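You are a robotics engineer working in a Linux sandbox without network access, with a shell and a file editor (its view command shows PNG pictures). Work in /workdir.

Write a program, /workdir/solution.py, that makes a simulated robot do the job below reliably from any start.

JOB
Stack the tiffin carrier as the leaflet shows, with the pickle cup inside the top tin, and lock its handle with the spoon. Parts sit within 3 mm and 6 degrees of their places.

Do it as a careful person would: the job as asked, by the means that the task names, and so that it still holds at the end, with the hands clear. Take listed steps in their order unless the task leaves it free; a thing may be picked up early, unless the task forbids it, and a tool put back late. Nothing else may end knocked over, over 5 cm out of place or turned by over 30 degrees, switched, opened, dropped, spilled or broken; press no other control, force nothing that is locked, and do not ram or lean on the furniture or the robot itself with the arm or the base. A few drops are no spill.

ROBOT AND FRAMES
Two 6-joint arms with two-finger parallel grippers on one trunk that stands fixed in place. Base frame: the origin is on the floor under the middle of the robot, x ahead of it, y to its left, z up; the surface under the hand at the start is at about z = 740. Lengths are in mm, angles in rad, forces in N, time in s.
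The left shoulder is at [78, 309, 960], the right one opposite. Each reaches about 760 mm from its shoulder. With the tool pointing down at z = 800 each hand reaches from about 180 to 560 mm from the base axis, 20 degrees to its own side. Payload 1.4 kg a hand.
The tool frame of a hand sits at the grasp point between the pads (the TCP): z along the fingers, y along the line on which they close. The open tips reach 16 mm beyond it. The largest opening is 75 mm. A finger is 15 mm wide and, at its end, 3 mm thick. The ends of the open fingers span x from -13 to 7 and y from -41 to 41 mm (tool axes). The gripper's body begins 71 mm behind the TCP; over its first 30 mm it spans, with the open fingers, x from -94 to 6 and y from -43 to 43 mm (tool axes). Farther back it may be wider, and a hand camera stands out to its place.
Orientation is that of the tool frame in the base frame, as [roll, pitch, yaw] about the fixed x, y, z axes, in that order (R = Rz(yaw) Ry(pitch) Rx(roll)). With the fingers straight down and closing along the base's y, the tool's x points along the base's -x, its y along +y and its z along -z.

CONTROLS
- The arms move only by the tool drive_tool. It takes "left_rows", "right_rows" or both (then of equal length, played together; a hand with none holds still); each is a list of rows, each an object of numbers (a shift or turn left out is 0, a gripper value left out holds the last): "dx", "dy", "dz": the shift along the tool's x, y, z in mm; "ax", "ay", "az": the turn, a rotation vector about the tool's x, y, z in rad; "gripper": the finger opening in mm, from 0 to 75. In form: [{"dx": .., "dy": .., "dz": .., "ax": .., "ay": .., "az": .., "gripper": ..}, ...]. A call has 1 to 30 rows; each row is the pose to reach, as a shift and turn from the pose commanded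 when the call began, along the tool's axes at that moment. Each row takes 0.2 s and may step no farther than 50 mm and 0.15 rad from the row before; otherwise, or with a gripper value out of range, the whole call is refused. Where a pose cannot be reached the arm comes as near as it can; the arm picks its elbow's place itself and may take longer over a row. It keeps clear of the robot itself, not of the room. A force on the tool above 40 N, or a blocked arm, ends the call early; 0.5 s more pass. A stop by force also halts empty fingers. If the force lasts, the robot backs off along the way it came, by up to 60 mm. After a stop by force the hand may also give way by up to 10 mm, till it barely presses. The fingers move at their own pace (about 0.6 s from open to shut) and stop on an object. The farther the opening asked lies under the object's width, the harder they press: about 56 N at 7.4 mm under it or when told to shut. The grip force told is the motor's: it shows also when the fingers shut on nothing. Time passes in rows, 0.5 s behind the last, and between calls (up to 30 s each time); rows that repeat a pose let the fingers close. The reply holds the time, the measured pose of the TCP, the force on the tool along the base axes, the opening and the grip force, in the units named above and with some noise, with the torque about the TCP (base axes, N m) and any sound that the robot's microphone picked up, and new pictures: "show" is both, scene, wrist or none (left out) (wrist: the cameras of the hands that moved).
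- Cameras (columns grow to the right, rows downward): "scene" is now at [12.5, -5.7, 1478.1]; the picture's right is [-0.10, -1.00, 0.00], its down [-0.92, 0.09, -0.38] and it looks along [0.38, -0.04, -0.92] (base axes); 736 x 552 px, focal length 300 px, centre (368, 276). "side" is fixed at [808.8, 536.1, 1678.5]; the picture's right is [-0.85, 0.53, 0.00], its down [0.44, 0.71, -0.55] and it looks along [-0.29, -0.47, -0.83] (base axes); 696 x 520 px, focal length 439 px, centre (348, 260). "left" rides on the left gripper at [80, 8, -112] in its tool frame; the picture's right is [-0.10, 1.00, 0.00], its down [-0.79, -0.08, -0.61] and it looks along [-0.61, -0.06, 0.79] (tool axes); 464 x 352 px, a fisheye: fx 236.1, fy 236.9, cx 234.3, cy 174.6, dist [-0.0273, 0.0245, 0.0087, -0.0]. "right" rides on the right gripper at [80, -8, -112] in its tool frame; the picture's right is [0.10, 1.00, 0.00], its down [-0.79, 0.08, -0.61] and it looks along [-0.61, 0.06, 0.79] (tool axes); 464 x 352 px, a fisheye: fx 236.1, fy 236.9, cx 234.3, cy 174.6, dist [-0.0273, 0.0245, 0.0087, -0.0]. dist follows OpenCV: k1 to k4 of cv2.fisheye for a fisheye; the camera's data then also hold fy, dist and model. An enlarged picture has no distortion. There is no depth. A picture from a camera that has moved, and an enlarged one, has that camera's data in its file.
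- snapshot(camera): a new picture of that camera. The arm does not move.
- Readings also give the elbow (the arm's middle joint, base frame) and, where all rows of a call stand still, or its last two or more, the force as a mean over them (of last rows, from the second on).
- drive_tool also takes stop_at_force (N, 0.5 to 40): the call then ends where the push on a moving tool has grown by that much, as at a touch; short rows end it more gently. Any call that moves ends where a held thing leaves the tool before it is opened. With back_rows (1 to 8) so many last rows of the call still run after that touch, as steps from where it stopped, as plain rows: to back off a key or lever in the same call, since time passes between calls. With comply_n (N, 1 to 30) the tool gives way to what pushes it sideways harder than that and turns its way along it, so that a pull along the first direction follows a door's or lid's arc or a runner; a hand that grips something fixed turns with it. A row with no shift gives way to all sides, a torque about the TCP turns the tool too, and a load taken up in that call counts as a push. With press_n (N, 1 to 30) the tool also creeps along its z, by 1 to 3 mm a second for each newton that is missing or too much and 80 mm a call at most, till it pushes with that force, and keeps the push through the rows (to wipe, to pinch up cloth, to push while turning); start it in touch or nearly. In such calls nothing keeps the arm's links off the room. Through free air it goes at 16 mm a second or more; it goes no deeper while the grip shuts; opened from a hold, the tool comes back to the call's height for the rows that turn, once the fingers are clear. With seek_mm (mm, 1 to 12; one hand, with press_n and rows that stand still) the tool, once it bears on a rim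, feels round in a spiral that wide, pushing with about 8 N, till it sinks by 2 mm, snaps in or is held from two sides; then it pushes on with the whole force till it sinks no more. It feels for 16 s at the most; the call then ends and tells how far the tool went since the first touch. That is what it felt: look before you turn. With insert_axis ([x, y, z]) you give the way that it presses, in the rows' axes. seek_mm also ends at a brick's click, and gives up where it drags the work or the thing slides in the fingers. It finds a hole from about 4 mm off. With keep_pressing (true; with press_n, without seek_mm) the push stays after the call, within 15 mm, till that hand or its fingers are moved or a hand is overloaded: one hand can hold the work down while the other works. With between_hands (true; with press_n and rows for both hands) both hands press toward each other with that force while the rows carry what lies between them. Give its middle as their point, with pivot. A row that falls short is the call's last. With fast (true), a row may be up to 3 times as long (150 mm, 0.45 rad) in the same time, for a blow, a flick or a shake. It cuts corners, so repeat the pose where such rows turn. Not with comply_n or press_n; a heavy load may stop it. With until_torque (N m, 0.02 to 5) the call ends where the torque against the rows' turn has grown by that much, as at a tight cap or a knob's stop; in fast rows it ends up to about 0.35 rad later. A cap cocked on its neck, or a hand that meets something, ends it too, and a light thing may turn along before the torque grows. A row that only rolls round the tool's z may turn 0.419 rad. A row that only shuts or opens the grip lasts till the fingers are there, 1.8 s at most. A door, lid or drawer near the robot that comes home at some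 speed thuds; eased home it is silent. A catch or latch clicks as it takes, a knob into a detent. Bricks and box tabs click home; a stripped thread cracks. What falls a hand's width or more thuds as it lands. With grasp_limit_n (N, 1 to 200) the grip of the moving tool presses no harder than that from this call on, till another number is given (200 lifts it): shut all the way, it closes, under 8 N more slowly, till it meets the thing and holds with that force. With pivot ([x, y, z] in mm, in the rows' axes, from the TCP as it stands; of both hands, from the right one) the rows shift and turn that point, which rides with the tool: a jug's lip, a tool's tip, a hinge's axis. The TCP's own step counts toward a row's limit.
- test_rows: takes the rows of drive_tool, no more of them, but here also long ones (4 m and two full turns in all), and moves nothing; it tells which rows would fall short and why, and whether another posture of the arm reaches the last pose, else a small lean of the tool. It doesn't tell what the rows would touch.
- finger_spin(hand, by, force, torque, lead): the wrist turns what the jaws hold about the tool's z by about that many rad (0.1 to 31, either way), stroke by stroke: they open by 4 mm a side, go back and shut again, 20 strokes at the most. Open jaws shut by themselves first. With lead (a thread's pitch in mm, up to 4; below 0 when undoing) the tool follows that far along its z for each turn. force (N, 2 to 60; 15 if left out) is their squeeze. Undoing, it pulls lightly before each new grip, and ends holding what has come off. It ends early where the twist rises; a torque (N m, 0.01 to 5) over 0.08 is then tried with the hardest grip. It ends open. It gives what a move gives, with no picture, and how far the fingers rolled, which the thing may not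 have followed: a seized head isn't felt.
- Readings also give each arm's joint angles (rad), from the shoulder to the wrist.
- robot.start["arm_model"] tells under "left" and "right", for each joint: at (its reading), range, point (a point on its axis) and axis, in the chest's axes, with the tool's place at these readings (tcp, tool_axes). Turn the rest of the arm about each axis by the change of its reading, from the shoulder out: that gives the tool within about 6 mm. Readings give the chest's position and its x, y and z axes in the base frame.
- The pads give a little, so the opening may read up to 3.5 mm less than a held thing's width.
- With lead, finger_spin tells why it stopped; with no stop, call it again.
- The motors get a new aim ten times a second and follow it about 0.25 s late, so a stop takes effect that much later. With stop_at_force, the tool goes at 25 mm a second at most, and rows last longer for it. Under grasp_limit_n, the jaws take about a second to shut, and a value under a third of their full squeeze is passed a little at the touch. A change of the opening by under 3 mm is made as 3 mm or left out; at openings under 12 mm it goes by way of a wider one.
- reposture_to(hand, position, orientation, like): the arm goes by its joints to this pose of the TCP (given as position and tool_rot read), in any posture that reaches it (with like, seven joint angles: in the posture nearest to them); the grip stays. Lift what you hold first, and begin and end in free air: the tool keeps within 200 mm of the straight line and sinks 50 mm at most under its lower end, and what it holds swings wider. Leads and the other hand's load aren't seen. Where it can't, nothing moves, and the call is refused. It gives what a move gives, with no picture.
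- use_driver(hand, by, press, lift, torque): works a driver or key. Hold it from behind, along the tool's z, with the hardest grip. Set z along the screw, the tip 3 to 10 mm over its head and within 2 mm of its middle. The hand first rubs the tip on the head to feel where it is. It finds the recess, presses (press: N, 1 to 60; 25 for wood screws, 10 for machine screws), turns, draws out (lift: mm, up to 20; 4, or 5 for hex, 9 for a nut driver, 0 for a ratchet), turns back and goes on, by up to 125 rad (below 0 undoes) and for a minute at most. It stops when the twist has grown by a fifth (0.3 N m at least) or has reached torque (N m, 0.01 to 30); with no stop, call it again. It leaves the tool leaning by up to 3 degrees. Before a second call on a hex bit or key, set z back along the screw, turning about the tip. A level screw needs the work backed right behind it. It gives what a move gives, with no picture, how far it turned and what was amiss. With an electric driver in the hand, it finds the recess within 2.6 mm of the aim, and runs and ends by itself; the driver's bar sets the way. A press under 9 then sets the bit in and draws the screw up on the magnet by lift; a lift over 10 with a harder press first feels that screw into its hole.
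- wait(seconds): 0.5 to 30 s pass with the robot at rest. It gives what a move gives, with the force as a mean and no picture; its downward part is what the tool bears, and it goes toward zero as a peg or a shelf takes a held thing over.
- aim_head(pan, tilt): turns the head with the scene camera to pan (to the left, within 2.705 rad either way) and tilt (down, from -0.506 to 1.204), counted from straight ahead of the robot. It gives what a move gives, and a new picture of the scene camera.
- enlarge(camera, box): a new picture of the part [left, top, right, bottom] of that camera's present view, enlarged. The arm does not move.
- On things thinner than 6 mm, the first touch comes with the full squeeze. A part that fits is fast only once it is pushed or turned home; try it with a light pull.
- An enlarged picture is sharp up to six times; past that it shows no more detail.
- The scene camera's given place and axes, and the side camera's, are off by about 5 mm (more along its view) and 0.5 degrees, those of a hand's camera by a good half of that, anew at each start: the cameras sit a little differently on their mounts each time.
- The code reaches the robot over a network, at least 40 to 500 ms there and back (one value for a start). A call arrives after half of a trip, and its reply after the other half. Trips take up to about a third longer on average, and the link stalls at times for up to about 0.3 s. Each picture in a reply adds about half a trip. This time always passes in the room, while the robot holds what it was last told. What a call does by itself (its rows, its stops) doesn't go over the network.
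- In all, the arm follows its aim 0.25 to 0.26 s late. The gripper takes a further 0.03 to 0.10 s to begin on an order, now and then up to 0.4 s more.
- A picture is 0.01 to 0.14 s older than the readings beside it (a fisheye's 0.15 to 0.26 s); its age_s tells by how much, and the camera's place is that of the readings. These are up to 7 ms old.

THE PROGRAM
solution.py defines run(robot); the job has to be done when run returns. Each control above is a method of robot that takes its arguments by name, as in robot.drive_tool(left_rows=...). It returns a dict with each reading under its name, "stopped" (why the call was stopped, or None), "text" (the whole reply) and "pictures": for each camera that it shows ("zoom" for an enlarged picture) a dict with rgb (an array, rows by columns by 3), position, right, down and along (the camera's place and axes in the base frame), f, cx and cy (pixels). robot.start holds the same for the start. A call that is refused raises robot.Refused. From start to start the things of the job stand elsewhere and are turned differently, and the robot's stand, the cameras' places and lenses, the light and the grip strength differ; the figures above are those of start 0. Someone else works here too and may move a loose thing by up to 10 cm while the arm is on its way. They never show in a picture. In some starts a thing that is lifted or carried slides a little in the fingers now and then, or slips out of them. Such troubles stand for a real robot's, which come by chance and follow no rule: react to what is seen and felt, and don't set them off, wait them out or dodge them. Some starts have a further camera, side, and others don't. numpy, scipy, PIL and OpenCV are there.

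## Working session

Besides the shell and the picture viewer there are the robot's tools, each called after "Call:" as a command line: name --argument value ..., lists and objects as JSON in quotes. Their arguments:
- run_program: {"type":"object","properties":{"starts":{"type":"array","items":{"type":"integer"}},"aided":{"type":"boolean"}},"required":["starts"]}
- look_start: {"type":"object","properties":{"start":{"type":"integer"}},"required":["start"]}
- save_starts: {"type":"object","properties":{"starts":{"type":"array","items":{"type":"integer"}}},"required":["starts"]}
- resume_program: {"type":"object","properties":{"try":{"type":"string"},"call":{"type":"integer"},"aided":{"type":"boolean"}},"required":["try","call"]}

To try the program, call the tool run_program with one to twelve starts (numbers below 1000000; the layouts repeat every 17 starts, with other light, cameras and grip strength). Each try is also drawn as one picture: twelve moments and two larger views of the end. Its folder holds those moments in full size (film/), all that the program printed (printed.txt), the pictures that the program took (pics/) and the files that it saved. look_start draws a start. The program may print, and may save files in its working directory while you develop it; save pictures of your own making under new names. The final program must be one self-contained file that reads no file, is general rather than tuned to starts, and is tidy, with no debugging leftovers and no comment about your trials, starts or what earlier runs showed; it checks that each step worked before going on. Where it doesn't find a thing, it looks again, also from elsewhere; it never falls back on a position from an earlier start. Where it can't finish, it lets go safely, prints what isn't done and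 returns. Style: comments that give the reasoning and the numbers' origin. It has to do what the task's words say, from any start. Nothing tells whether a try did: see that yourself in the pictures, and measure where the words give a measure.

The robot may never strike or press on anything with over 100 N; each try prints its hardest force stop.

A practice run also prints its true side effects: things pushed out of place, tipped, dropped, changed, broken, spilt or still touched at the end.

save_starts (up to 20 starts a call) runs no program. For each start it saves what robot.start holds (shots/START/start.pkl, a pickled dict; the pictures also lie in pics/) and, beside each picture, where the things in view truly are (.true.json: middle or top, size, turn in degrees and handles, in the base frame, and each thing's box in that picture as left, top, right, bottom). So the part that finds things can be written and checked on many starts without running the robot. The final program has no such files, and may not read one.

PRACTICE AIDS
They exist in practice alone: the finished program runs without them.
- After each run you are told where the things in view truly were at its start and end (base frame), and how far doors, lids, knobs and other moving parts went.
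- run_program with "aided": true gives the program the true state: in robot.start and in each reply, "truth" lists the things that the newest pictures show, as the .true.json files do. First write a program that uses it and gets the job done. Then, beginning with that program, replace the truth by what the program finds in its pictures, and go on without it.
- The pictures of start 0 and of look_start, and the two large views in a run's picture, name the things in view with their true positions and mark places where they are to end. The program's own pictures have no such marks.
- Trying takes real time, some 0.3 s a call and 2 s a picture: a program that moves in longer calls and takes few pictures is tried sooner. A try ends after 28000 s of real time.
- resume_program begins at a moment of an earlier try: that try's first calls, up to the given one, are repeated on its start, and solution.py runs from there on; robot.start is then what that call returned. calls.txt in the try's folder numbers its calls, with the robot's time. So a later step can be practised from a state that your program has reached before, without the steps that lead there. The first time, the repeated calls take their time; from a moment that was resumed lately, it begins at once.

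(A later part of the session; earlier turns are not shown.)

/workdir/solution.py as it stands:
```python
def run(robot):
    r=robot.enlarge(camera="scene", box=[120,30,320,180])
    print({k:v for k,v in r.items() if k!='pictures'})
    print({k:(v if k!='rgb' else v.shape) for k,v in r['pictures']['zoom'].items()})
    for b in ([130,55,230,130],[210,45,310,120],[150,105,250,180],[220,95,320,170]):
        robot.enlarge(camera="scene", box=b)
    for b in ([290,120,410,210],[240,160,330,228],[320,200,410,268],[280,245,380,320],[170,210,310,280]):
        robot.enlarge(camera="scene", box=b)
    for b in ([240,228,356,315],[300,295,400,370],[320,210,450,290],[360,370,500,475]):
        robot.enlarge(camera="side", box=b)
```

Call:
run_program --starts '[0]' --aided true

```text
start 0: the program ran to its end; ended at 3 s after 14 calls; force stops 0; side effects: none; picture: runs/002_start0/film.png
truly, at the start (base frame, mm): tiffin frame middle [605.0, 5.0, 829.0], turned -32.0 degrees; tiffin tin middle [590.0, 187.0, 764.0], turned -99.0 degrees; tin lid middle [439.0, 205.0, 750.0], turned -80.0 degrees; tiffin tin middle [725.0, -180.0, 764.0], turned -38.0 degrees; tin lid middle [436.0, -238.0, 750.0], turned -95.0 degrees; tiffin tin middle [599.0, 427.0, 764.0], turned 172.0 degrees; tin lid middle [520.0, -423.0, 750.0], turned 80.0 degrees; pickle cup middle [429.0, 440.0, 752.0], turned -163.0 degrees; carrying handle middle [434.0, -26.0, 763.0], turned -111.0 degrees; locking spoon middle [313.0, 73.0, 761.0], turned -101.0 degrees; spoon rest middle [315.0, 78.0, 752.0], turned -101.0 degrees
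truly, at the end (base frame, mm): tiffin frame middle [605.0, 5.0, 829.0], turned -32.0 degrees; tiffin tin middle [590.0, 187.0, 764.0], turned -99.0 degrees; tin lid middle [439.0, 205.0, 750.0], turned -80.0 degrees; tiffin tin middle [725.0, -180.0, 764.0], turned -38.0 degrees; tin lid middle [436.0, -238.0, 750.0], turned -95.0 degrees; tiffin tin middle [599.0, 427.0, 764.0], turned 172.0 degrees; tin lid middle [520.0, -423.0, 750.0], turned 80.0 degrees; pickle cup middle [429.0, 440.0, 752.0], turned -163.0 degrees; carrying handle middle [434.0, -26.0, 763.0], turned -111.0 degrees; locking spoon middle [313.0, 73.0, 761.0], turned -101.0 degrees; spoon rest middle [315.0, 78.0, 752.0], turned -101.0 degrees
{'stopped': None, 'text': '3.68 times; it has an f, cx and cy of its own', '3.68 times; it has an f, cx and cy of its own': '', 'truth': [{'name': 'tiffin frame', 'centre': [605.0, 5.0, 829.0], 'size': [120.0, 120.0, 177.0], 'yaw': -32.0, 'tilt': 0, 'foot_top_z': [740.0, 917.0]}, {'name': 'tiffin tin', 'centre': [590.0, 187.0, 764.0], 'size': [128.0, 110.0, 48.0], 'yaw': -99.0, 'tilt': 0, 'foot_top_z': [740.0, 788.0]}, {'name': 'tin lid', 'centre': [439.0, 205.0, 750.0], 'size': [110.0, 110.0, 20.0], 'yaw': -80.0, 'tilt': 0, 'foot_top_z': [740.0, 760.0]}, {'name': 'tiffin tin', 'centre': [725.0, -180.0, 764.0], 'size': [128.0, 110.0, 48.0], 'yaw': -38.0, 'tilt': 0, 'foot_top_z': [740.0, 788.0]}, {'name': 'tin lid', 'centre': [436.0, -238.0, 750.0], 'size': [110.0, 110.0, 20.0], 'yaw': -95.0, 'tilt': 0, 'foot_top_z': [740.0, 760.0]}, {'name': 'tiffin tin', 'centre': [599.0, 427.0, 764.0], 'size': [128.0, 110.0, 48.0], 'yaw': 172.0, 'tilt': 0, 'foot_top_z': [740.0, 788.0]}, {'name': 'tin lid', 'centre': [520.0, -423.0, 750.0], 'size': [110.0, 110.0, 20.0],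 'yaw': 80.0, 'tilt': 0, 'foot_top_z': [740.0, 760.0]}, {'name': 'pickle cup', 'centre': [429.0, 440.0, 752.0], 'size': [46.0, 45.0, 23.0], 'yaw': -163.0, 'tilt': 0, 'foot_top_z': [740.0, 763.0]}, {'name': 'carrying handle', 'centre': [434.0, -26.0, 763.0], 'size': [142.0, 64.0, 46.0], 'yaw': -111.0, 'tilt': 0, 'foot_top_z': [740.0, 786.0]}, {'name': 'locking spoon', 'centre': [313.0, 73.0, 761.0], 'size': [200.0, 28.0, 8.0], 'yaw': -101.0, 'tilt': 15, 'foot_top_z': [754.0, 768.0]}, {'name': 'spoon rest', 'centre': [315.0, 78.0, 752.0], 'size': [100.0, 40.0, 24.0], 'yaw': -101.0, 'tilt': 0, 'foot_top_z': [740.0, 764.0]}]}
{'position': array([  12.4,   -5.7, 1478.1]), 'right': array([-0.0963, -0.9953,  0.    ]), 'down': array([-0.9202,  0.0891, -0.3812]), 'along': array([ 0.3795, -0.0367, -0.9245]), 'f': 1103.6, 'cx': 912.6, 'cy': 905.3, 'age_s': 0.04, 'rgb': (552, 736, 3)}
```

```bash
cd /workdir; ls runs runs/002_start0 runs/002_start0/pics; cat runs/002_start0/calls.txt
```

```text
runs:
002_start0

runs/002_start0:
calls.txt
film
film.png
pics
printed.txt
solution.py

runs/002_start0/pics:
000_left.json
000_left.png
000_right.json
000_right.png
000_scene.json
000_scene.png
000_side.json
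000_side.png
001_zoom.json
001_zoom.png
002_zoom.json
002_zoom.png
003_zoom.json
003_zoom.png
004_zoom.json
004_zoom.png
005_zoom.json
005_zoom.png
006_zoom.json
006_zoom.png
007_zoom.json
007_zoom.png
008_zoom.json
008_zoom.png
009_zoom.json
009_zoom.png
010_zoom.json
010_zoom.png
011_zoom.json
011_zoom.png
012_zoom.json
012_zoom.png
013_zoom.json
013_zoom.png
014_zoom.json
014_zoom.png
1 0.1 s enlarge
2 0.3 s enlarge
3 0.5 s enlarge
4 0.7 s enlarge
5 0.9 s enlarge
6 1.1 s enlarge
7 1.3 s enlarge
8 1.5 s enlarge
9 1.7 s enlarge
10 1.9 s enlarge
11 2.1 s enlarge
12 2.3 s enlarge
13 2.5 s enlarge
14 2.6 s enlarge
```

View /workdir/runs/002_start0/pics/001_zoom.png

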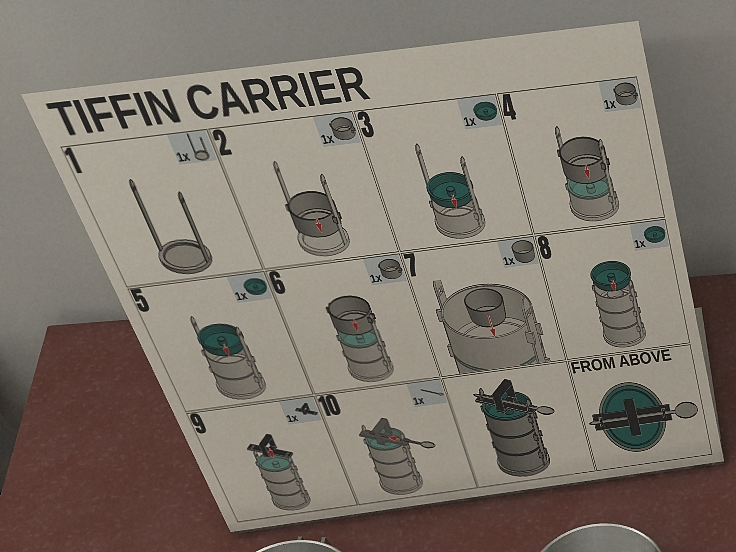

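View /workdir/runs/002_start0/pics/004_zoom.png

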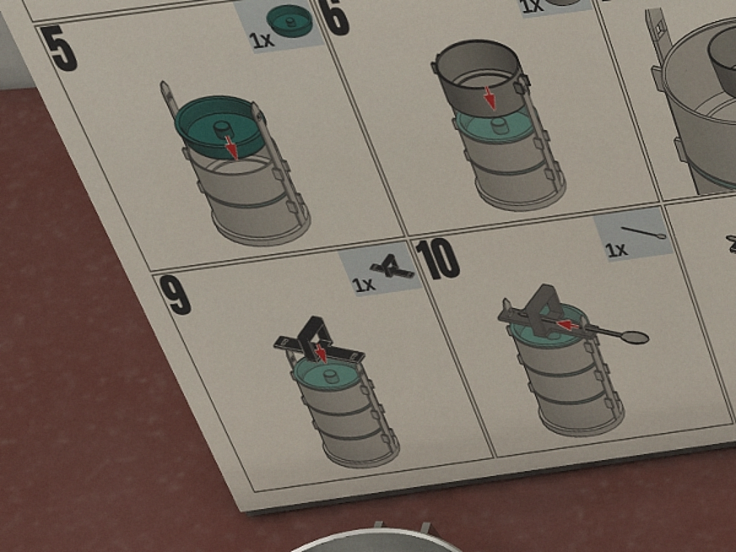

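View /workdir/runs/002_start0/pics/005_zoom.png

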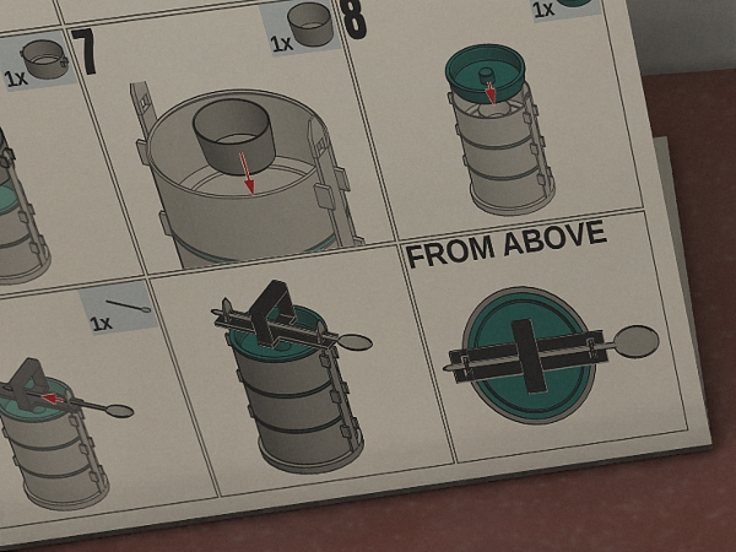

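```bash
cd /workdir; mkdir -p tools view; cat > tools/mont.py <<'EOF'
import sys,cv2,numpy as np
def mont(files,out,cols=2,w=None):
    ims=[cv2.imread(f) if isinstance(f,str) else f for f in files]
    w=w or ims[0].shape[1]; h=int(w*0.75)
    o=[]
    for f,i in zip(files,ims):
        s=min(w/i.shape[1],h/i.shape[0])
        j=cv2.resize(i,None,fx=s,fy=s,interpolation=cv2.INTER_AREA if s<1 else cv2.INTER_CUBIC)[:h,:w]
        c=np.zeros((h,w,3),np.uint8); c[:j.shape[0],:j.shape[1]]=j
        if isinstance(f,str): cv2.putText(c,f.split('/')[-1][:-4],(3,12),0,0.4,(0,255,255),1)
        o.append(c)
    while len(o)%cols: o.append(np.zeros((h,w,3),np.uint8))
    cv2.imwrite(out,np.vstack([np.hstack(o[i:i+cols]) for i in range(0,len(o),cols)]))
if __name__=='__main__':
    mont(sys.argv[4:],sys.argv[1],int(sys.argv[2]),int(sys.argv[3]))
EOF
P=runs/002_start0/pics; python3 tools/mont.py view/a.png 2 736 $P/006_zoom.png $P/007_zoom.png $P/008_zoom.png $P/009_zoom.png;  python3 tools/mont.py view/b.png 2 696 $P/011_zoom.png $P/012_zoom.png $P/013_zoom.png $P/010_zoom.png
```

```text
(no output)
```

View /workdir/view/a.png

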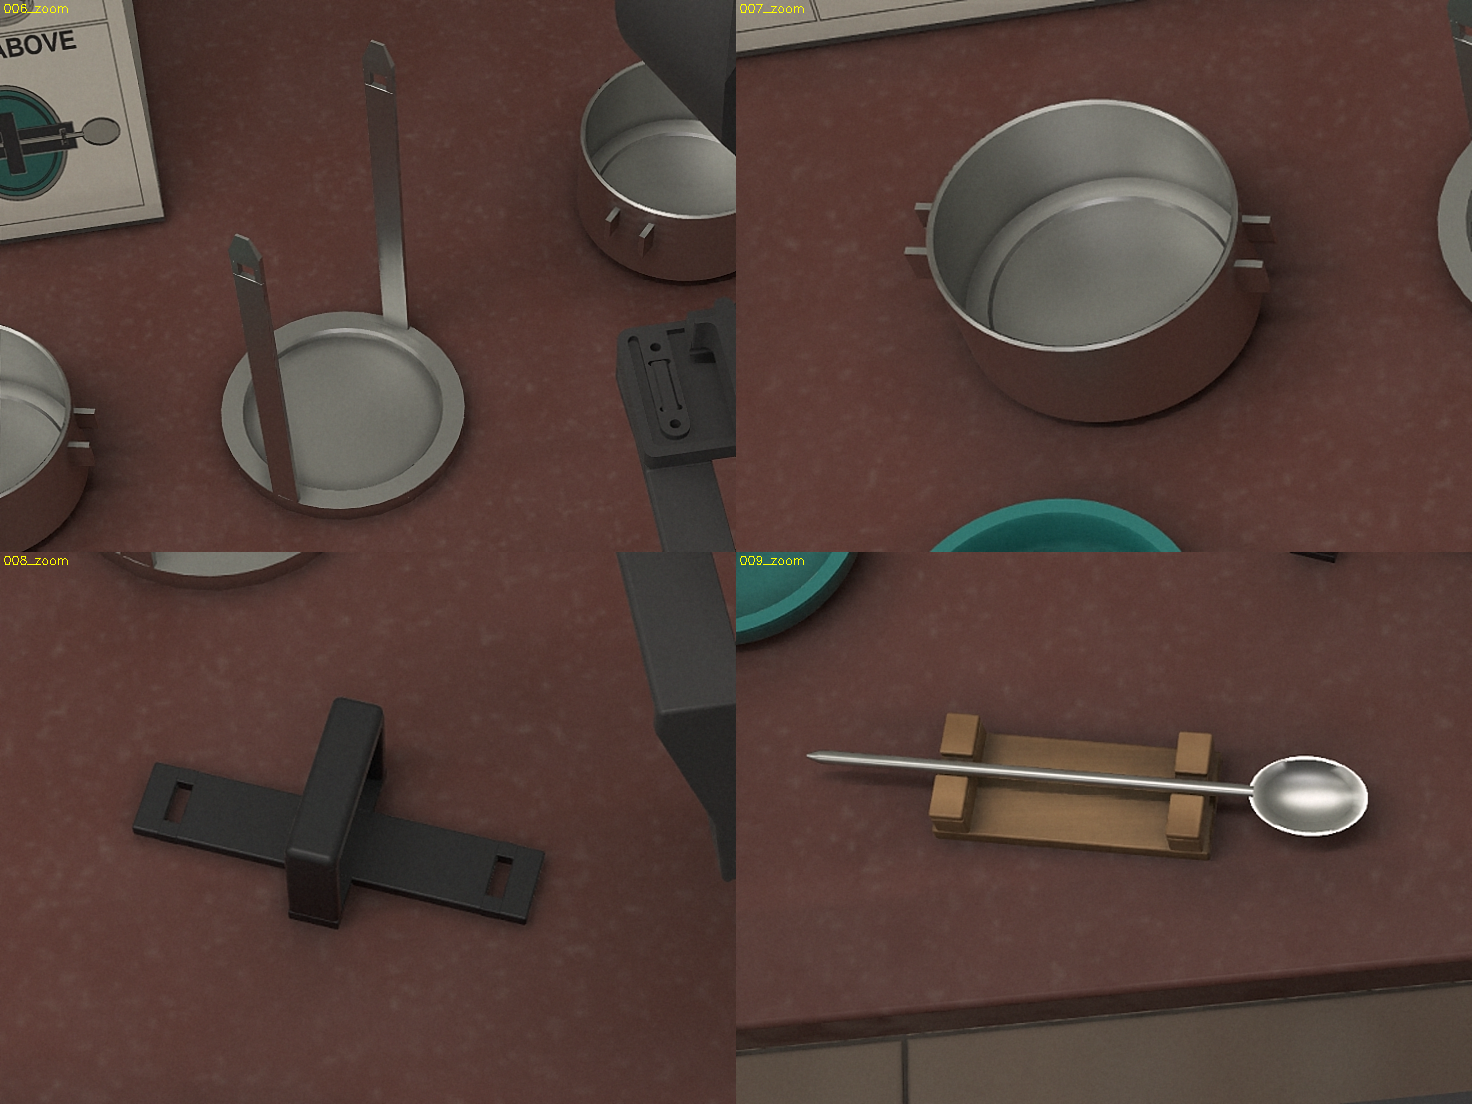

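View /workdir/view/b.png

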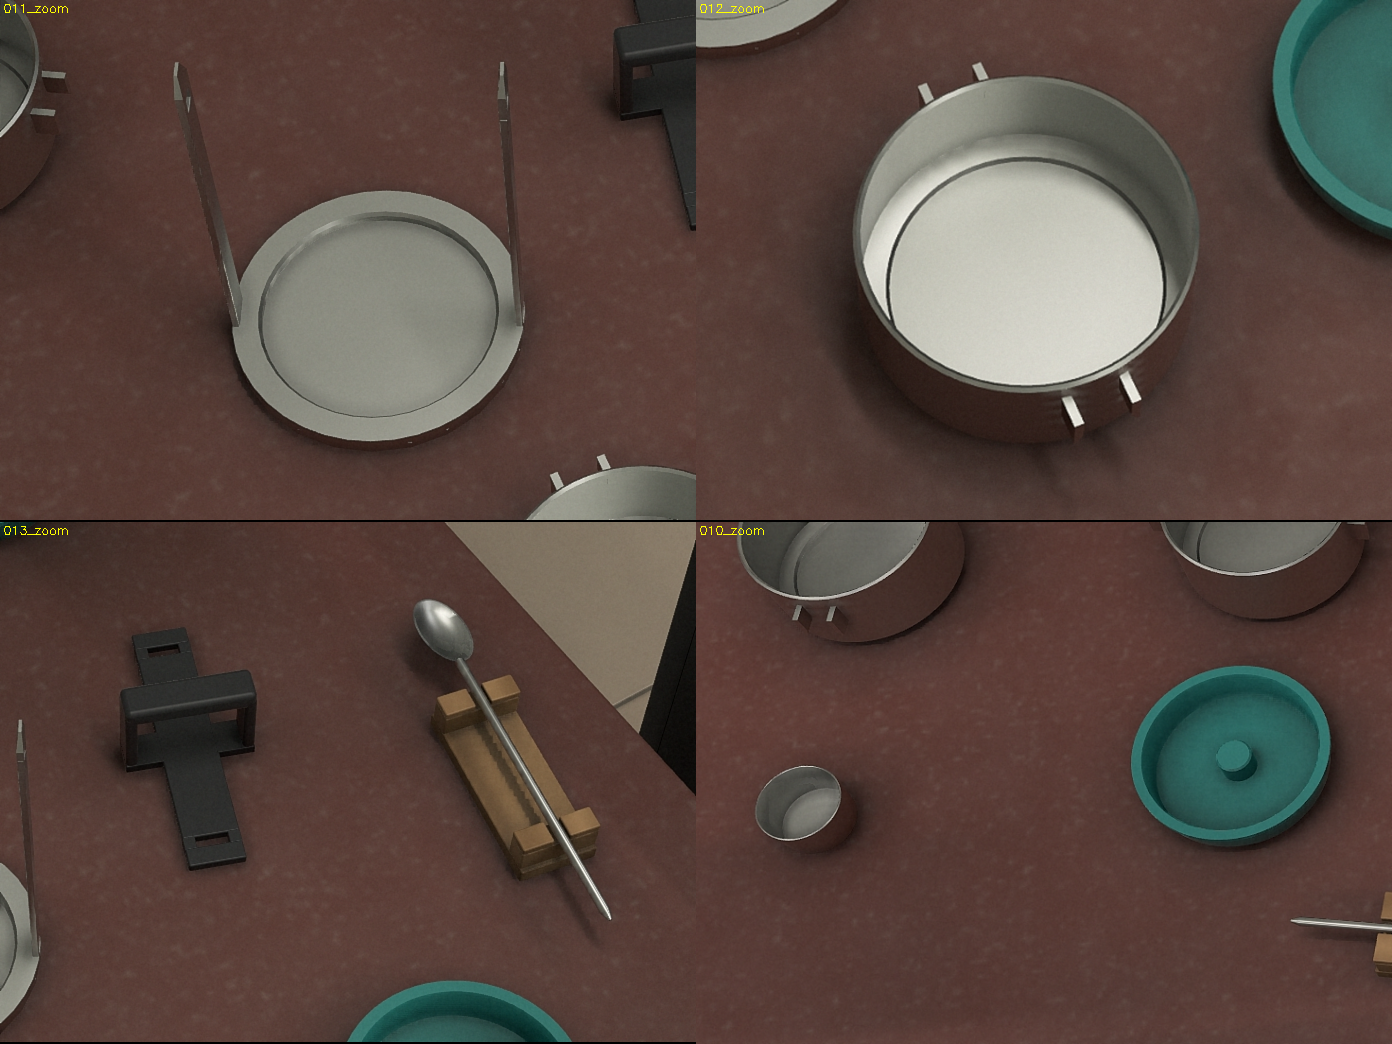

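```bash
cd /workdir; python3 tools/mont.py view/a.png 3 600 shots/{1,2,3,4,5,6,7,8,9}/pics/000_scene.png; python3 tools/mont.py view/b.png 3 600 shots/{10,11,12,13,14,15,16}/pics/000_scene.png
```

```text
(no output)
```

View /workdir/view/a.png

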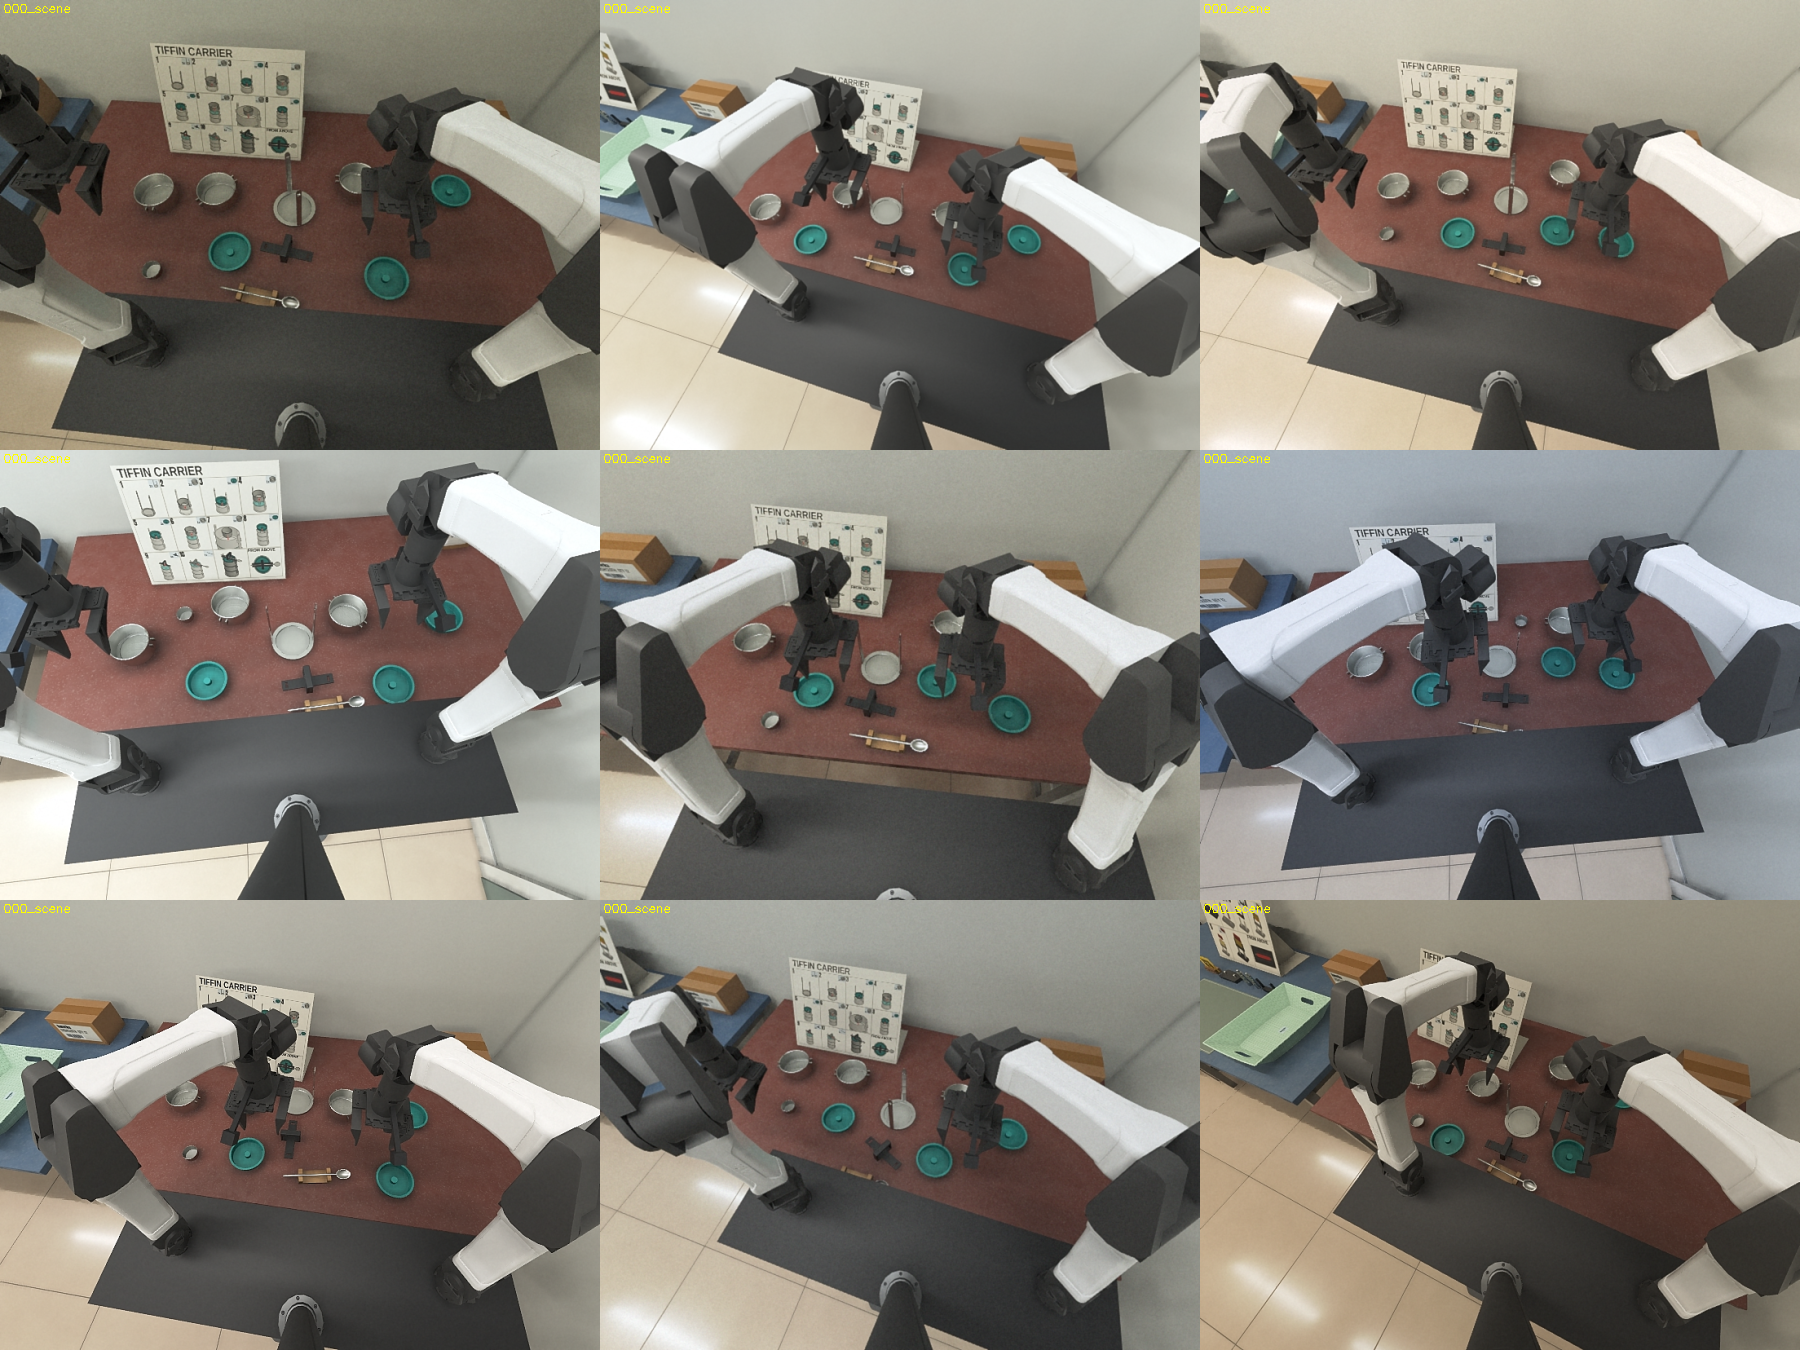

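Call:
save_starts --starts '[17,18,19,20,21,22,23,24,25,26,27,28,29,30,31,32,33,1000,5001,70002]'

```text
shots/17: start.pkl, pics/000_scene.true.json, pics/000_right.true.json, pics/000_left.true.json, pics/000_side.true.json
shots/18: start.pkl, pics/000_scene.true.json, pics/000_right.true.json, pics/000_left.true.json, pics/000_side.true.json
shots/19: start.pkl, pics/000_scene.true.json, pics/000_right.true.json, pics/000_left.true.json, pics/000_side.true.json
shots/20: start.pkl, pics/000_scene.true.json, pics/000_right.true.json, pics/000_left.true.json, pics/000_side.true.json
shots/21: start.pkl, pics/000_scene.true.json, pics/000_right.true.json, pics/000_left.true.json, pics/000_side.true.json
shots/22: start.pkl, pics/000_scene.true.json, pics/000_right.true.json, pics/000_left.true.json, pics/000_side.true.json
shots/23: start.pkl, pics/000_scene.true.json, pics/000_right.true.json, pics/000_left.true.json, pics/000_side.true.json
shots/24: start.pkl, pics/000_scene.true.json, pics/000_right.true.json, pics/000_left.true.json, pics/000_side.true.json
shots/25: start.pkl, pics/000_scene.true.json, pics/000_right.true.json, pics/000_left.true.json, pics/000_side.true.json
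shots/26: start.pkl, pics/000_scene.true.json, pics/000_right.true.json, pics/000_left.true.json, pics/000_side.true.json
shots/27: start.pkl, pics/000_scene.true.json, pics/000_right.true.json, pics/000_left.true.json, pics/000_side.true.json
shots/28: start.pkl, pics/000_scene.true.json, pics/000_right.true.json, pics/000_left.true.json, pics/000_side.true.json
shots/29: start.pkl, pics/000_scene.true.json, pics/000_right.true.json, pics/000_left.true.json, pics/000_side.true.json
shots/30: start.pkl, pics/000_scene.true.json, pics/000_right.true.json, pics/000_left.true.json, pics/000_side.true.json
shots/31: start.pkl, pics/000_scene.true.json, pics/000_right.true.json, pics/000_left.true.json, pics/000_side.true.json
shots/32: start.pkl, pics/000_scene.true.json, pics/000_right.true.json, pics/000_left.true.json, pics/000_side.true.json
shots/33: start.pkl, pics/000_scene.true.json, pics/000_right.true.json, pics/000_left.true.json, pics/000_side.true.json
shots/1000: start.pkl, pics/000_scene.true.json, pics/000_right.true.json, pics/000_left.true.json, pics/000_side.true.json
shots/5001: start.pkl, pics/000_scene.true.json, pics/000_right.true.json, pics/000_left.true.json, pics/000_side.true.json
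shots/70002: start.pkl, pics/000_scene.true.json, pics/000_right.true.json, pics/000_left.true.json, pics/000_side.true.json
```

```bash
cd /workdir; python3 -c "
import pickle,json,numpy as np,glob
for i in [0,17,1,18,2,19,8,25,1000,14,5001,3,70002,13]:
    s=pickle.load(open(f'shots/{i}/start.pkl','rb'))
    t=json.load(open(f'shots/{i}/pics/000_scene.true.json'))['things']
    P=s['pictures']
    print(i,i%17,t[0]['centre'],t[0]['yaw'],t[1]['centre'],list(P),P['scene']['f'],P['left']['f'],P['left']['cx'],P['left']['dist'],P['right']['f'],P['side']['position'] if 'side' in P else None, P['side']['f'], P['left']['rgb'].shape)
for i in range(17):
  for c in ['scene','left','right','side']:
    t=[x for x in json.load(open(f'shots/{i}/pics/000_{c}.true.json'))['things'] if x['name'] not in ('tiffin frame','tiffin tin','tin lid','pickle cup','carrying handle','locking spoon','spoon rest')]
    if t: print(i,c,[(x['name'],x['centre'],x['size'],x['yaw']) for x in t]); break
from scipy.spatial.transform import Rotation as Ro
for i in [0,1,2,3,17]:
    s=pickle.load(open(f'shots/{i}/start.pkl','rb'))
    for h in ['left','right']:
        R=Ro.from_euler('xyz',s[h+'_tool_rot']).as_matrix(); p=s['pictures'][h]
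        print(i,h,(R.T@(p['position']-s[h+'_position'])).round(1),(R.T@p['right']).round(3),(R.T@p['along']).round(3))
print(pickle.load(open(f'shots/1/start.pkl','rb'))['arm_model'])
"
```

```text
0 0 [605.0, 5.0, 829.0] -32.0 [590.0, 187.0, 764.0] ['scene', 'right', 'left', 'side'] 299.9 236.1 234.3 [-0.0273  0.0245  0.0087 -0.    ] 236.1 [ 808.8  536.1 1678.5] 439.2 (352, 464, 3)
17 0 [605.0, 5.0, 829.0] -32.0 [590.0, 187.0, 764.0] ['scene', 'right', 'left', 'side'] 296.7 236.1 234.3 [-0.0273  0.0245  0.0087 -0.    ] 236.1 [ 794.2  930.5 1821.1] 646.5 (352, 464, 3)
1 1 [471.0, 62.0, 829.0] 19.0 [494.0, 285.0, 764.0] ['scene', 'right', 'left', 'side'] 368.2 236.1 234.3 [-0.0273  0.0245  0.0087 -0.    ] 236.1 [ 684.7  644.1 1696.6] 514.1 (352, 464, 3)
18 1 [471.0, 62.0, 829.0] 19.0 [494.0, 285.0, 764.0] ['scene', 'right', 'left', 'side'] 346.9 236.1 234.3 [-0.0273  0.0245  0.0087 -0.    ] 236.1 [ 244.   905.1 1487.6] 555.3 (352, 464, 3)
2 2 [471.0, 187.0, 829.0] 94.0 [488.0, 340.0, 764.0] ['scene', 'right', 'left', 'side'] 287.3 236.1 234.3 [-0.0273  0.0245  0.0087 -0.    ] 236.1 [ 776.4  672.9 1722.5] 494.6 (352, 464, 3)
19 2 [471.0, 187.0, 829.0] 94.0 [488.0, 340.0, 764.0] ['scene', 'right', 'left', 'side'] 356.5 236.1 234.3 [-0.0273  0.0245  0.0087 -0.    ] 236.1 [-185.6 1495.6 1974.3] 714.3 (352, 464, 3)
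8 8 [434.0, 162.0, 829.0] 177.0 [532.0, 370.0, 764.0] ['scene', 'right', 'left', 'side'] 305.6 236.1 234.3 [-0.0273  0.0245  0.0087 -0.    ] 236.1 [ 657.9  946.5 1497.1] 513.9 (352, 464, 3)
25 8 [434.0, 162.0, 829.0] 177.0 [532.0, 370.0, 764.0] ['scene', 'right', 'left', 'side'] 350.0 236.1 234.3 [-0.0273  0.0245  0.0087 -0.    ] 236.1 [ 752.3  771.7 1627.4] 498.7 (352, 464, 3)
1000 14 [543.0, 94.0, 829.0] -9.0 [579.0, 292.0, 764.0] ['scene', 'right', 'left', 'side'] 300.0 236.1 234.3 [-0.0273  0.0245  0.0087 -0.    ] 236.1 [ -33.8 1354.7 2005.5] 714.3 (352, 464, 3)
14 14 [543.0, 94.0, 829.0] -9.0 [579.0, 292.0, 764.0] ['scene', 'right', 'left', 'side'] 367.2 236.1 234.3 [-0.0273  0.0245  0.0087 -0.    ] 236.1 [ 822.  -432.8 1666. ] 505.8 (352, 464, 3)
5001 3 [517.0, 80.0, 829.0] 7.0 [523.0, 293.0, 764.0] ['scene', 'right', 'left', 'side'] 288.6 236.1 234.3 [-0.0273  0.0245  0.0087 -0.    ] 236.1 [ 121.8 1184.  1593.9] 714.3 (352, 464, 3)
3 3 [517.0, 80.0, 829.0] 7.0 [523.0, 293.0, 764.0] ['scene', 'right', 'left', 'side'] 300.4 236.1 234.3 [-0.0273  0.0245  0.0087 -0.    ] 236.1 [ 766.   543.6 1691.3] 442.8 (352, 464, 3)
70002 13 [461.0, 11.0, 829.0] -72.0 [453.0, 188.0, 764.0] ['scene', 'right', 'left', 'side'] 324.3 236.1 234.3 [-0.0273  0.0245  0.0087 -0.    ] 236.1 [ 690.7  585.7 1686.2] 475.3 (352, 464, 3)
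13 13 [461.0, 11.0, 829.0] -72.0 [453.0, 188.0, 764.0] ['scene', 'right', 'left', 'side'] 293.7 236.1 234.3 [-0.0273  0.0245  0.0087 -0.    ] 236.1 [ 761.   569.  1658.2] 480.3 (352, 464, 3)
9 scene [('leaflet', [686.0, 453.0, 873.0], [420.0, 193.0, 265.0], -93.0)]
11 scene [('leaflet', [761.0, 410.0, 873.0], [420.0, 193.0, 265.0], -95.0)]
13 scene [('leaflet', [674.0, 296.0, 873.0], [420.0, 193.0, 265.0], -97.0)]
0 left [  80.     7.9 -111.9] [-0.098  0.995  0.001] [-0.608 -0.06   0.791]
0 right [  80.3   -8.7 -112.2] [0.099 0.995 0.001] [-0.608  0.059  0.791]
1 left [  80.1    7.8 -112. ] [-0.1    0.995  0.001] [-0.609 -0.061  0.791]
1 right [  79.5   -6.8 -112.5] [ 0.096  0.995 -0.001] [-0.609  0.059  0.791]
2 left [  80.2    7.9 -111.9] [-0.099  0.995  0.001] [-0.608 -0.061  0.792]
2 right [  80.2   -6.6 -112.2] [0.096 0.995 0.001] [-0.609  0.058  0.791]
3 left [  80.2    7.9 -112. ] [-0.097  0.995  0.002] [-0.609 -0.061  0.791]
3 right [  81.1   -7.2 -112.2] [0.098 0.995 0.001] [-0.608  0.059  0.792]
17 left [  80.    8. -112.] [-0.098  0.995 -0.   ] [-0.609 -0.06   0.791]
17 right [  79.9   -8.5 -112.3] [ 0.098  0.995 -0.   ] [-0.61  0.06  0.79]
{'left': {'at': [-0.51732, 0.09058, 0.0, 1.57882, 1.46608, 1.57725, -0.51749], 'range': [[-2.58309, 3.01942], [-1.53589, 2.05949], [0.0, 0.0], [0.03491, 3.05433], [-1.53589, 1.53589], [0.03491, 3.10669], [-2.05949, 2.05949]], 'point': [[60.0, 300.0, -40.9], [77.4, 309.9, 0.0], [77.4, 309.9, 0.0], [98.1, 321.7, 262.9], [315.2, 445.2, 298.5], [349.9, 465.0, 224.8], [315.6, 445.7, 189.2]], 'axis': [[0.0, 0.0, -1.0], [-0.4946, 0.8691, 0.0], [0.0, 0.0, 0.0], [-0.4946, 0.8691, 0.0], [-0.4946, 0.8691, 0.0], [0.8691, 0.4946, 0.0061], [-0.0021, -0.0087, 1.0]], 'slides': [False, False, False, False, False, False, False], 'tcp': [271.9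, 446.9, 58.1], 'tool_axes': [[-1.0, 0.0001, -0.0021], [0.0, 1.0, 0.0087], [0.0021, 0.0087, -1.0]]}, 'right': {'at': [0.49742, 0.19373, 0.0, 1.65318, 1.29259, 1.56539, 0.49637], 'range': [[-2.58309, 3.01942], [-1.53589, 2.05949], [0.0, 0.0], [0.03491, 3.05433], [-1.53589, 1.53589], [0.03491, 3.10669], [-2.05949, 2.05949]], 'point': [[60.0, -300.0, -40.9], [77.6, -290.4, 0.0], [77.6, -290.4, 0.0], [122.2, -266.2, 259.1], [343.8, -145.9, 250.0], [378.6, -127.0, 176.1], [343.9, -145.7, 140.7]], 'axis': [[0.0, 0.0, 1.0], [-0.4771, 0.8789, 0.0], [0.0, 0.0, 0.0], [-0.4771, 0.8789, 0.0], [-0.4771, 0.8789, 0.0], [-0.8789, -0.4771, -0.0021], [-0.0007, 0.0058, -1.0]], 'slides': [False, False, False, False, False, False, False], 'tcp': [299.8, -145.0, 9.7], 'tool_axes': [[-1.0, -0.001, 0.0007], [-0.001, 1.0, 0.0058], [-0.0007, 0.0058, -1.0]]}}
```

```bash
cd /workdir; mkdir -p src exp; cat > tools/kin0.py <<'EOF'
import pickle,numpy as np
from scipy.spatial.transform import Rotation as Ro
np.set_printoptions(precision=3,suppress=True,linewidth=150)
def fk(m,q):
    T=np.eye(4);pts=[];axs=[]
    for i in range(7):
        a=np.array(m['axis'][i]);p=np.array(m['point'][i])
        pts.append(T[:3,:3]@p+T[:3,3]);axs.append(T[:3,:3]@a)
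        if not a.any(): continue
        R=Ro.from_rotvec(a/np.linalg.norm(a)*(q[i]-m['at'][i])).as_matrix()
        M=np.eye(4);M[:3,:3]=R;M[:3,3]=p-R@p;T=T@M
    E=np.eye(4);E[:3,:3]=np.array(m['tool_axes']).T;E[:3,3]=m['tcp']
    return T@E,np.array(pts),np.array(axs)
if __name__=='__main__':
  for i in [0,5]:
    s=pickle.load(open(f'shots/{i}/start.pkl','rb'))
    for h in ['left','right']:
        T,p,a=fk(s['arm_model'][h],[0,0,0,np.pi/2,np.pi/2,np.pi/2,0])
        print(h);print(np.c_[p,a]);print(T)
EOF
python3 tools/kin0.py
cat > exp/base.py <<'EOF'
import numpy as np, pickle, time
from scipy.spatial.transform import Rotation as Ro
np.set_printoptions(precision=2,suppress=True,linewidth=170)
def pose(R,p):
    T=np.eye(4);T[:3,:3]=R;T[:3,3]=p;return T
def rv(R): return Ro.from_matrix(R).as_rotvec()
def rm(v): return Ro.from_rotvec(v).as_matrix()
def toolR(yaw,tilt):
    return rm([0,0,yaw])@rm([0,-tilt,0])@np.diag([-1.,1,-1])
class Bot:
    def __init__(s,robot):
        s.r=robot;s.last=robot.start;s.cmd={h:s.meas(h) for h in('left','right')};s.log=[]
    def meas(s,h): return pose(Ro.from_euler('xyz',s.last[h+'_tool_rot']).as_matrix(),s.last[h+'_position'])
    def rows(s,h,poses,grip=None,**kw):
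        C=s.cmd[h];rows=[]
        for P in poses:
            D=np.linalg.inv(C)@P;v=rv(D[:3,:3])
            row=dict(zip(['dx','dy','dz','ax','ay','az'],map(float,[*D[:3,3],*v])))
            if grip is not None: row['gripper']=grip
            rows.append(row)
        s.last=s.r.drive_tool(**{h+'_rows':rows},**kw)
        s.cmd[h]=poses[-1]
        if s.last['stopped']: print('STOP',s.last['stopped']);s.cmd[h]=s.meas(h)
        s.log.append((h,s.cmd[h].copy(),{k:v for k,v in s.last.items() if k!='pictures'}))
        return s.last
    def go(s,h,T,grip=None,step=35,hold=0,**kw):
        C=s.cmd[h];d=T[:3,3]-C[:3,3];v=rv(T[:3,:3]@C[:3,:3].T)
        n=int(max(1,np.ceil(np.linalg.norm(d)/step),np.ceil(np.linalg.norm(v)/0.12)))
        P=[pose(rm(v*i/n)@C[:3,:3],C[:3,3]+d*i/n) for i in range(1,n+1)]+[T]*hold
        for i in range(0,len(P),30):
            r=s.rows(h,P[i:i+30],grip,**kw)
            if r['stopped']: break
        return r
    def err(s,h):
        M=s.meas(h);C=s.cmd[h]
        return np.r_[M[:3,3]-C[:3,3],np.degrees(rv(M[:3,:3]@C[:3,:3].T))]
    def shift(s,h,d,**kw):
        T=s.cmd[h].copy();T[:3,3]+=d;return s.go(h,T,**kw)
EOF
cat > exp/e1.py <<'EOF'
def run(robot):
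    b=Bot(robot);t0=time.time()
    b.go('left',pose(toolR(0.6,0),[250,520,1000]))
    r=b.go('right',pose(toolR(0,0.3),[380,-150,950]))
    print(r['text']);print(time.time()-t0)
    h='right'
    print('err',b.err(h))
    for i in range(3):
        b.last=robot.wait(seconds=1);print('wait',b.err(h),b.last[h+'_wrist_force'])
    for ax in range(3):
        for sg in (1,-1):
            o=[]
            for k in range(10):
                d=np.zeros(3);d[ax]=sg*1.0
                p0=b.meas(h)[:3,3]
                b.shift(h,d)
                print(ax,sg,b.meas(h)[:3,3]-p0,b.err(h),b.last[h+'_wrist_force'],b.last[h+'_joint angles'])
    print(time.time()-t0)
    print(robot.test_rows(right_rows=[dict(dx=-100),dict(dx=-200),dict(dx=-300)])['text'])
    pickle.dump(b.log,open('log.pkl','wb'))
EOF
cat exp/base.py exp/e1.py > solution.py
```

```text
left
[[ 60.    300.    -40.9     0.      0.     -1.   ]
 [ 80.039 299.991   0.     -0.      1.      0.   ]
 [ 80.039 299.991   0.      0.      0.      0.   ]
 [ 80.016 299.944 263.987  -0.      1.      0.   ]
 [324.979 300.012 323.986  -0.      1.     -0.   ]
 [364.56  300.029 250.007   1.      0.      0.   ]
 [325.029 300.053 214.683  -0.      0.      1.   ]]
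[[ -1.     -0.      0.    281.04 ]
 [ -0.      1.     -0.    300.036]
 [ -0.     -0.     -1.     83.737]
 [  0.      0.      0.      1.   ]]
right
[[  60.    -300.     -40.9      0.       0.       1.   ]
 [  80.041 -299.992    0.      -0.       1.       0.   ]
 [  80.041 -299.992    0.       0.       0.       0.   ]
 [  79.987 -300.011  264.012   -0.       1.      -0.   ]
 [ 324.972 -299.931  323.966   -0.       1.      -0.   ]
 [ 364.531 -300.004  250.009   -1.      -0.      -0.   ]
 [ 325.031 -300.042  214.663   -0.      -0.      -1.   ]]
[[  -1.       0.      -0.     280.955]
 [   0.       1.      -0.    -299.964]
 [  -0.      -0.      -1.      83.648]
 [   0.       0.       0.       1.   ]]
left
[[ 60.    300.    -40.9     0.      0.     -1.   ]
 [ 80.017 299.964   0.      0.      1.      0.   ]
 [ 80.017 299.964   0.      0.      0.      0.   ]
 [ 80.051 299.933 263.985   0.      1.     -0.   ]
 [325.    299.961 324.007   0.      1.      0.   ]
 [364.459 300.018 249.972   1.     -0.     -0.   ]
 [325.047 300.032 214.706  -0.      0.      1.   ]]
[[ -1.      0.      0.    281.022]
 [  0.      1.     -0.    299.962]
 [ -0.     -0.     -1.     83.71 ]
 [  0.      0.      0.      1.   ]]
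right
[[  60.    -300.     -40.9      0.       0.       1.   ]
 [  79.973 -299.974   -0.       0.       1.       0.   ]
 [  79.973 -299.974   -0.       0.       0.       0.   ]
 [  79.992 -299.986  264.03     0.       1.       0.   ]
 [ 325.04  -299.987  324.043    0.       1.       0.   ]
 [ 364.451 -300.017  249.987   -1.      -0.       0.   ]
 [ 324.998 -300.033  214.741   -0.       0.      -1.   ]]
[[  -1.       0.      -0.     280.998]
 [   0.       1.       0.    -300.019]
 [   0.       0.      -1.      83.706]
 [   0.       0.       0.       1.   ]]
```

Call:
run_program --starts '[4]'

```text
start 4: the program ran to its end; ended at 66 s after 66 calls; force stops 0; side effects: none; picture: runs/004_start4/film.png
truly, at the start (base frame, mm): tiffin frame middle [403.0, -30.0, 829.0], turned -91.0 degrees; tiffin tin middle [526.0, 140.0, 764.0], turned -22.0 degrees; tin lid middle [299.0, 211.0, 750.0], turned 63.0 degrees; tiffin tin middle [464.0, -195.0, 764.0], turned 39.0 degrees; tin lid middle [240.0, -286.0, 750.0], turned -7.0 degrees; tiffin tin middle [422.0, 417.0, 764.0], turned -93.0 degrees; tin lid middle [437.0, -481.0, 750.0], turned 137.0 degrees; pickle cup middle [516.0, 279.0, 752.0], turned -77.0 degrees; carrying handle middle [274.0, -59.0, 763.0], turned -86.0 degrees; locking spoon middle [198.0, -99.0, 761.0], turned -88.0 degrees; spoon rest middle [198.0, -94.0, 752.0], turned -88.0 degrees
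truly, at the end (base frame, mm): tiffin frame middle [403.0, -30.0, 829.0], turned -91.0 degrees; tiffin tin middle [526.0, 140.0, 764.0], turned -22.0 degrees; tin lid middle [299.0, 211.0, 750.0], turned 63.0 degrees; tiffin tin middle [464.0, -195.0, 764.0], turned 39.0 degrees; tin lid middle [240.0, -286.0, 750.0], turned -7.0 degrees; tiffin tin middle [422.0, 417.0, 764.0], turned -93.0 degrees; tin lid middle [437.0, -481.0, 750.0], turned 137.0 degrees; pickle cup middle [516.0, 279.0, 752.0], turned -77.0 degrees; carrying handle middle [274.0, -59.0, 763.0], turned -86.0 degrees; locking spoon middle [198.0, -99.0, 761.0], turned -88.0 degrees; spoon rest middle [198.0, -94.0, 752.0], turned -88.0 degrees
   2.3  -2.8  -0.03  0.29 -0.04] [1.9, 2.1, 0.3] [0.45, 0.225, 0.0, 1.684, 0.965, 1.698, 0.433]
2 1 [-0.8 -0.7 -0.2] [ 0.    1.6  -4.   -0.09  0.57  0.06] [-1.5, -0.2, -2.0] [0.45, 0.225, 0.0, 1.684, 0.97, 1.698, 0.433]
2 1 [-0.6 -0.7  0.7] [-0.6   0.9  -4.3  -0.2   0.57  0.03] [1.4, 1.0, -1.1] [0.449, 0.223, 0.0, 1.684, 0.972, 1.698, 0.431]
2 1 [-0.2 -0.2  0. ] [-0.8   0.7  -5.3  -0.2   0.69  0.03] [-2.1, -1.1, -3.0] [0.449, 0.225, 0.0, 1.682, 0.974, 1.698, 0.431]
2 1 [-0.6 -0.1  1.4] [-1.4   0.6  -4.9  -0.31  0.86 -0.  ] [-0.6, -0.3, -2.4] [0.45, 0.223, 0.0, 1.677, 0.983, 1.698, 0.431]
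2 1 [0. 0. 0.] [-1.4   0.6  -5.9  -0.31  0.86 -0.  ] [-0.2, 0.5, -2.9] [0.45, 0.223, 0.0, 1.677, 0.983, 1.698, 0.431]
2 1 [0.2 0.3 1.7] [-1.2   0.9  -5.2  -0.31  0.8  -0.  ] [-0.3, -0.8, -2.1] [0.45, 0.223, 0.0, 1.672, 0.99, 1.698, 0.431]
2 1 [-0.5  0.   0.8] [-1.7   0.9  -5.4  -0.31  0.86  0.11] [-0.5, -1.1, -1.2] [0.45, 0.223, 0.0, 1.669, 0.995, 1.698, 0.431]
2 1 [0.8 0.1 1.5] [-0.9   1.   -4.9  -0.31  0.8  -0.  ] [-0.5, 0.1, -1.4] [0.45, 0.223, 0.0, 1.663, 0.998, 1.698, 0.431]
2 -1 [-0.1  0.4  0. ] [-1.    1.4  -3.9  -0.31  0.8   0.11] [0.8, 0.1, -0.4] [0.45, 0.223, 0.0, 1.663, 0.997, 1.698, 0.431]
2 -1 [ 0.3 -0.3  0. ] [-0.7   1.1  -2.9  -0.2   0.69  0.03] [0.1, 0.3, -0.1] [0.449, 0.223, 0.0, 1.663, 0.997, 1.698, 0.431]
2 -1 [ 0.3  0.  -0.1] [-0.4   1.1  -2.   -0.2   0.63  0.03] [2.5, 1.1, 0.1] [0.45, 0.223, 0.0, 1.663, 0.995, 1.698, 0.431]
2 -1 [0.7 0.  0. ] [ 0.3   1.1  -1.   -0.09  0.52  0.06] [2.6, 0.9, 1.3] [0.449, 0.223, 0.0, 1.663, 0.991, 1.698, 0.431]
2 -1 [-0.1  0.2 -0.9] [ 0.2   1.3  -0.9  -0.09  0.52  0.06] [2.7, 2.0, 0.9] [0.449, 0.223, 0.0, 1.669, 0.988, 1.698, 0.431]
2 -1 [-0.2 -0.1 -1.4] [ 0.    1.2  -1.3  -0.09  0.52  0.06] [1.8, 1.7, 0.6] [0.449, 0.223, 0.0, 1.672, 0.983, 1.698, 0.431]
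2 -1 [ 0.6  0.  -0.1] [ 0.6   1.2  -0.4  -0.09  0.4   0.06] [1.9, 1.6, 2.1] [0.449, 0.223, 0.0, 1.674, 0.979, 1.698, 0.431]
2 -1 [-0.5  0.2 -0.8] [ 0.1   1.4  -0.2  -0.09  0.4   0.06] [3.6, 2.4, 2.1] [0.45, 0.223, 0.0, 1.677, 0.977, 1.698, 0.431]
2 -1 [-0.2 -0.5 -2.4] [-0.1   0.9  -1.6  -0.09  0.52  0.06] [1.6, 2.2, 1.5] [0.449, 0.223, 0.0, 1.686, 0.97, 1.698, 0.431]
2 -1 [0.8 0.3 0. ] [ 0.7   1.2  -0.6  -0.09  0.29  0.06] [2.0, 2.2, 1.6] [0.449, 0.223, 0.0, 1.686, 0.967, 1.698, 0.431]
26.215983390808105
right hand would fall short: row 2, 3 (row 2: joint 4 at its end (1 is at the shoulder); short by 55.0 mm and 0.0 rad; no clear posture reaches the last pose from here)
```

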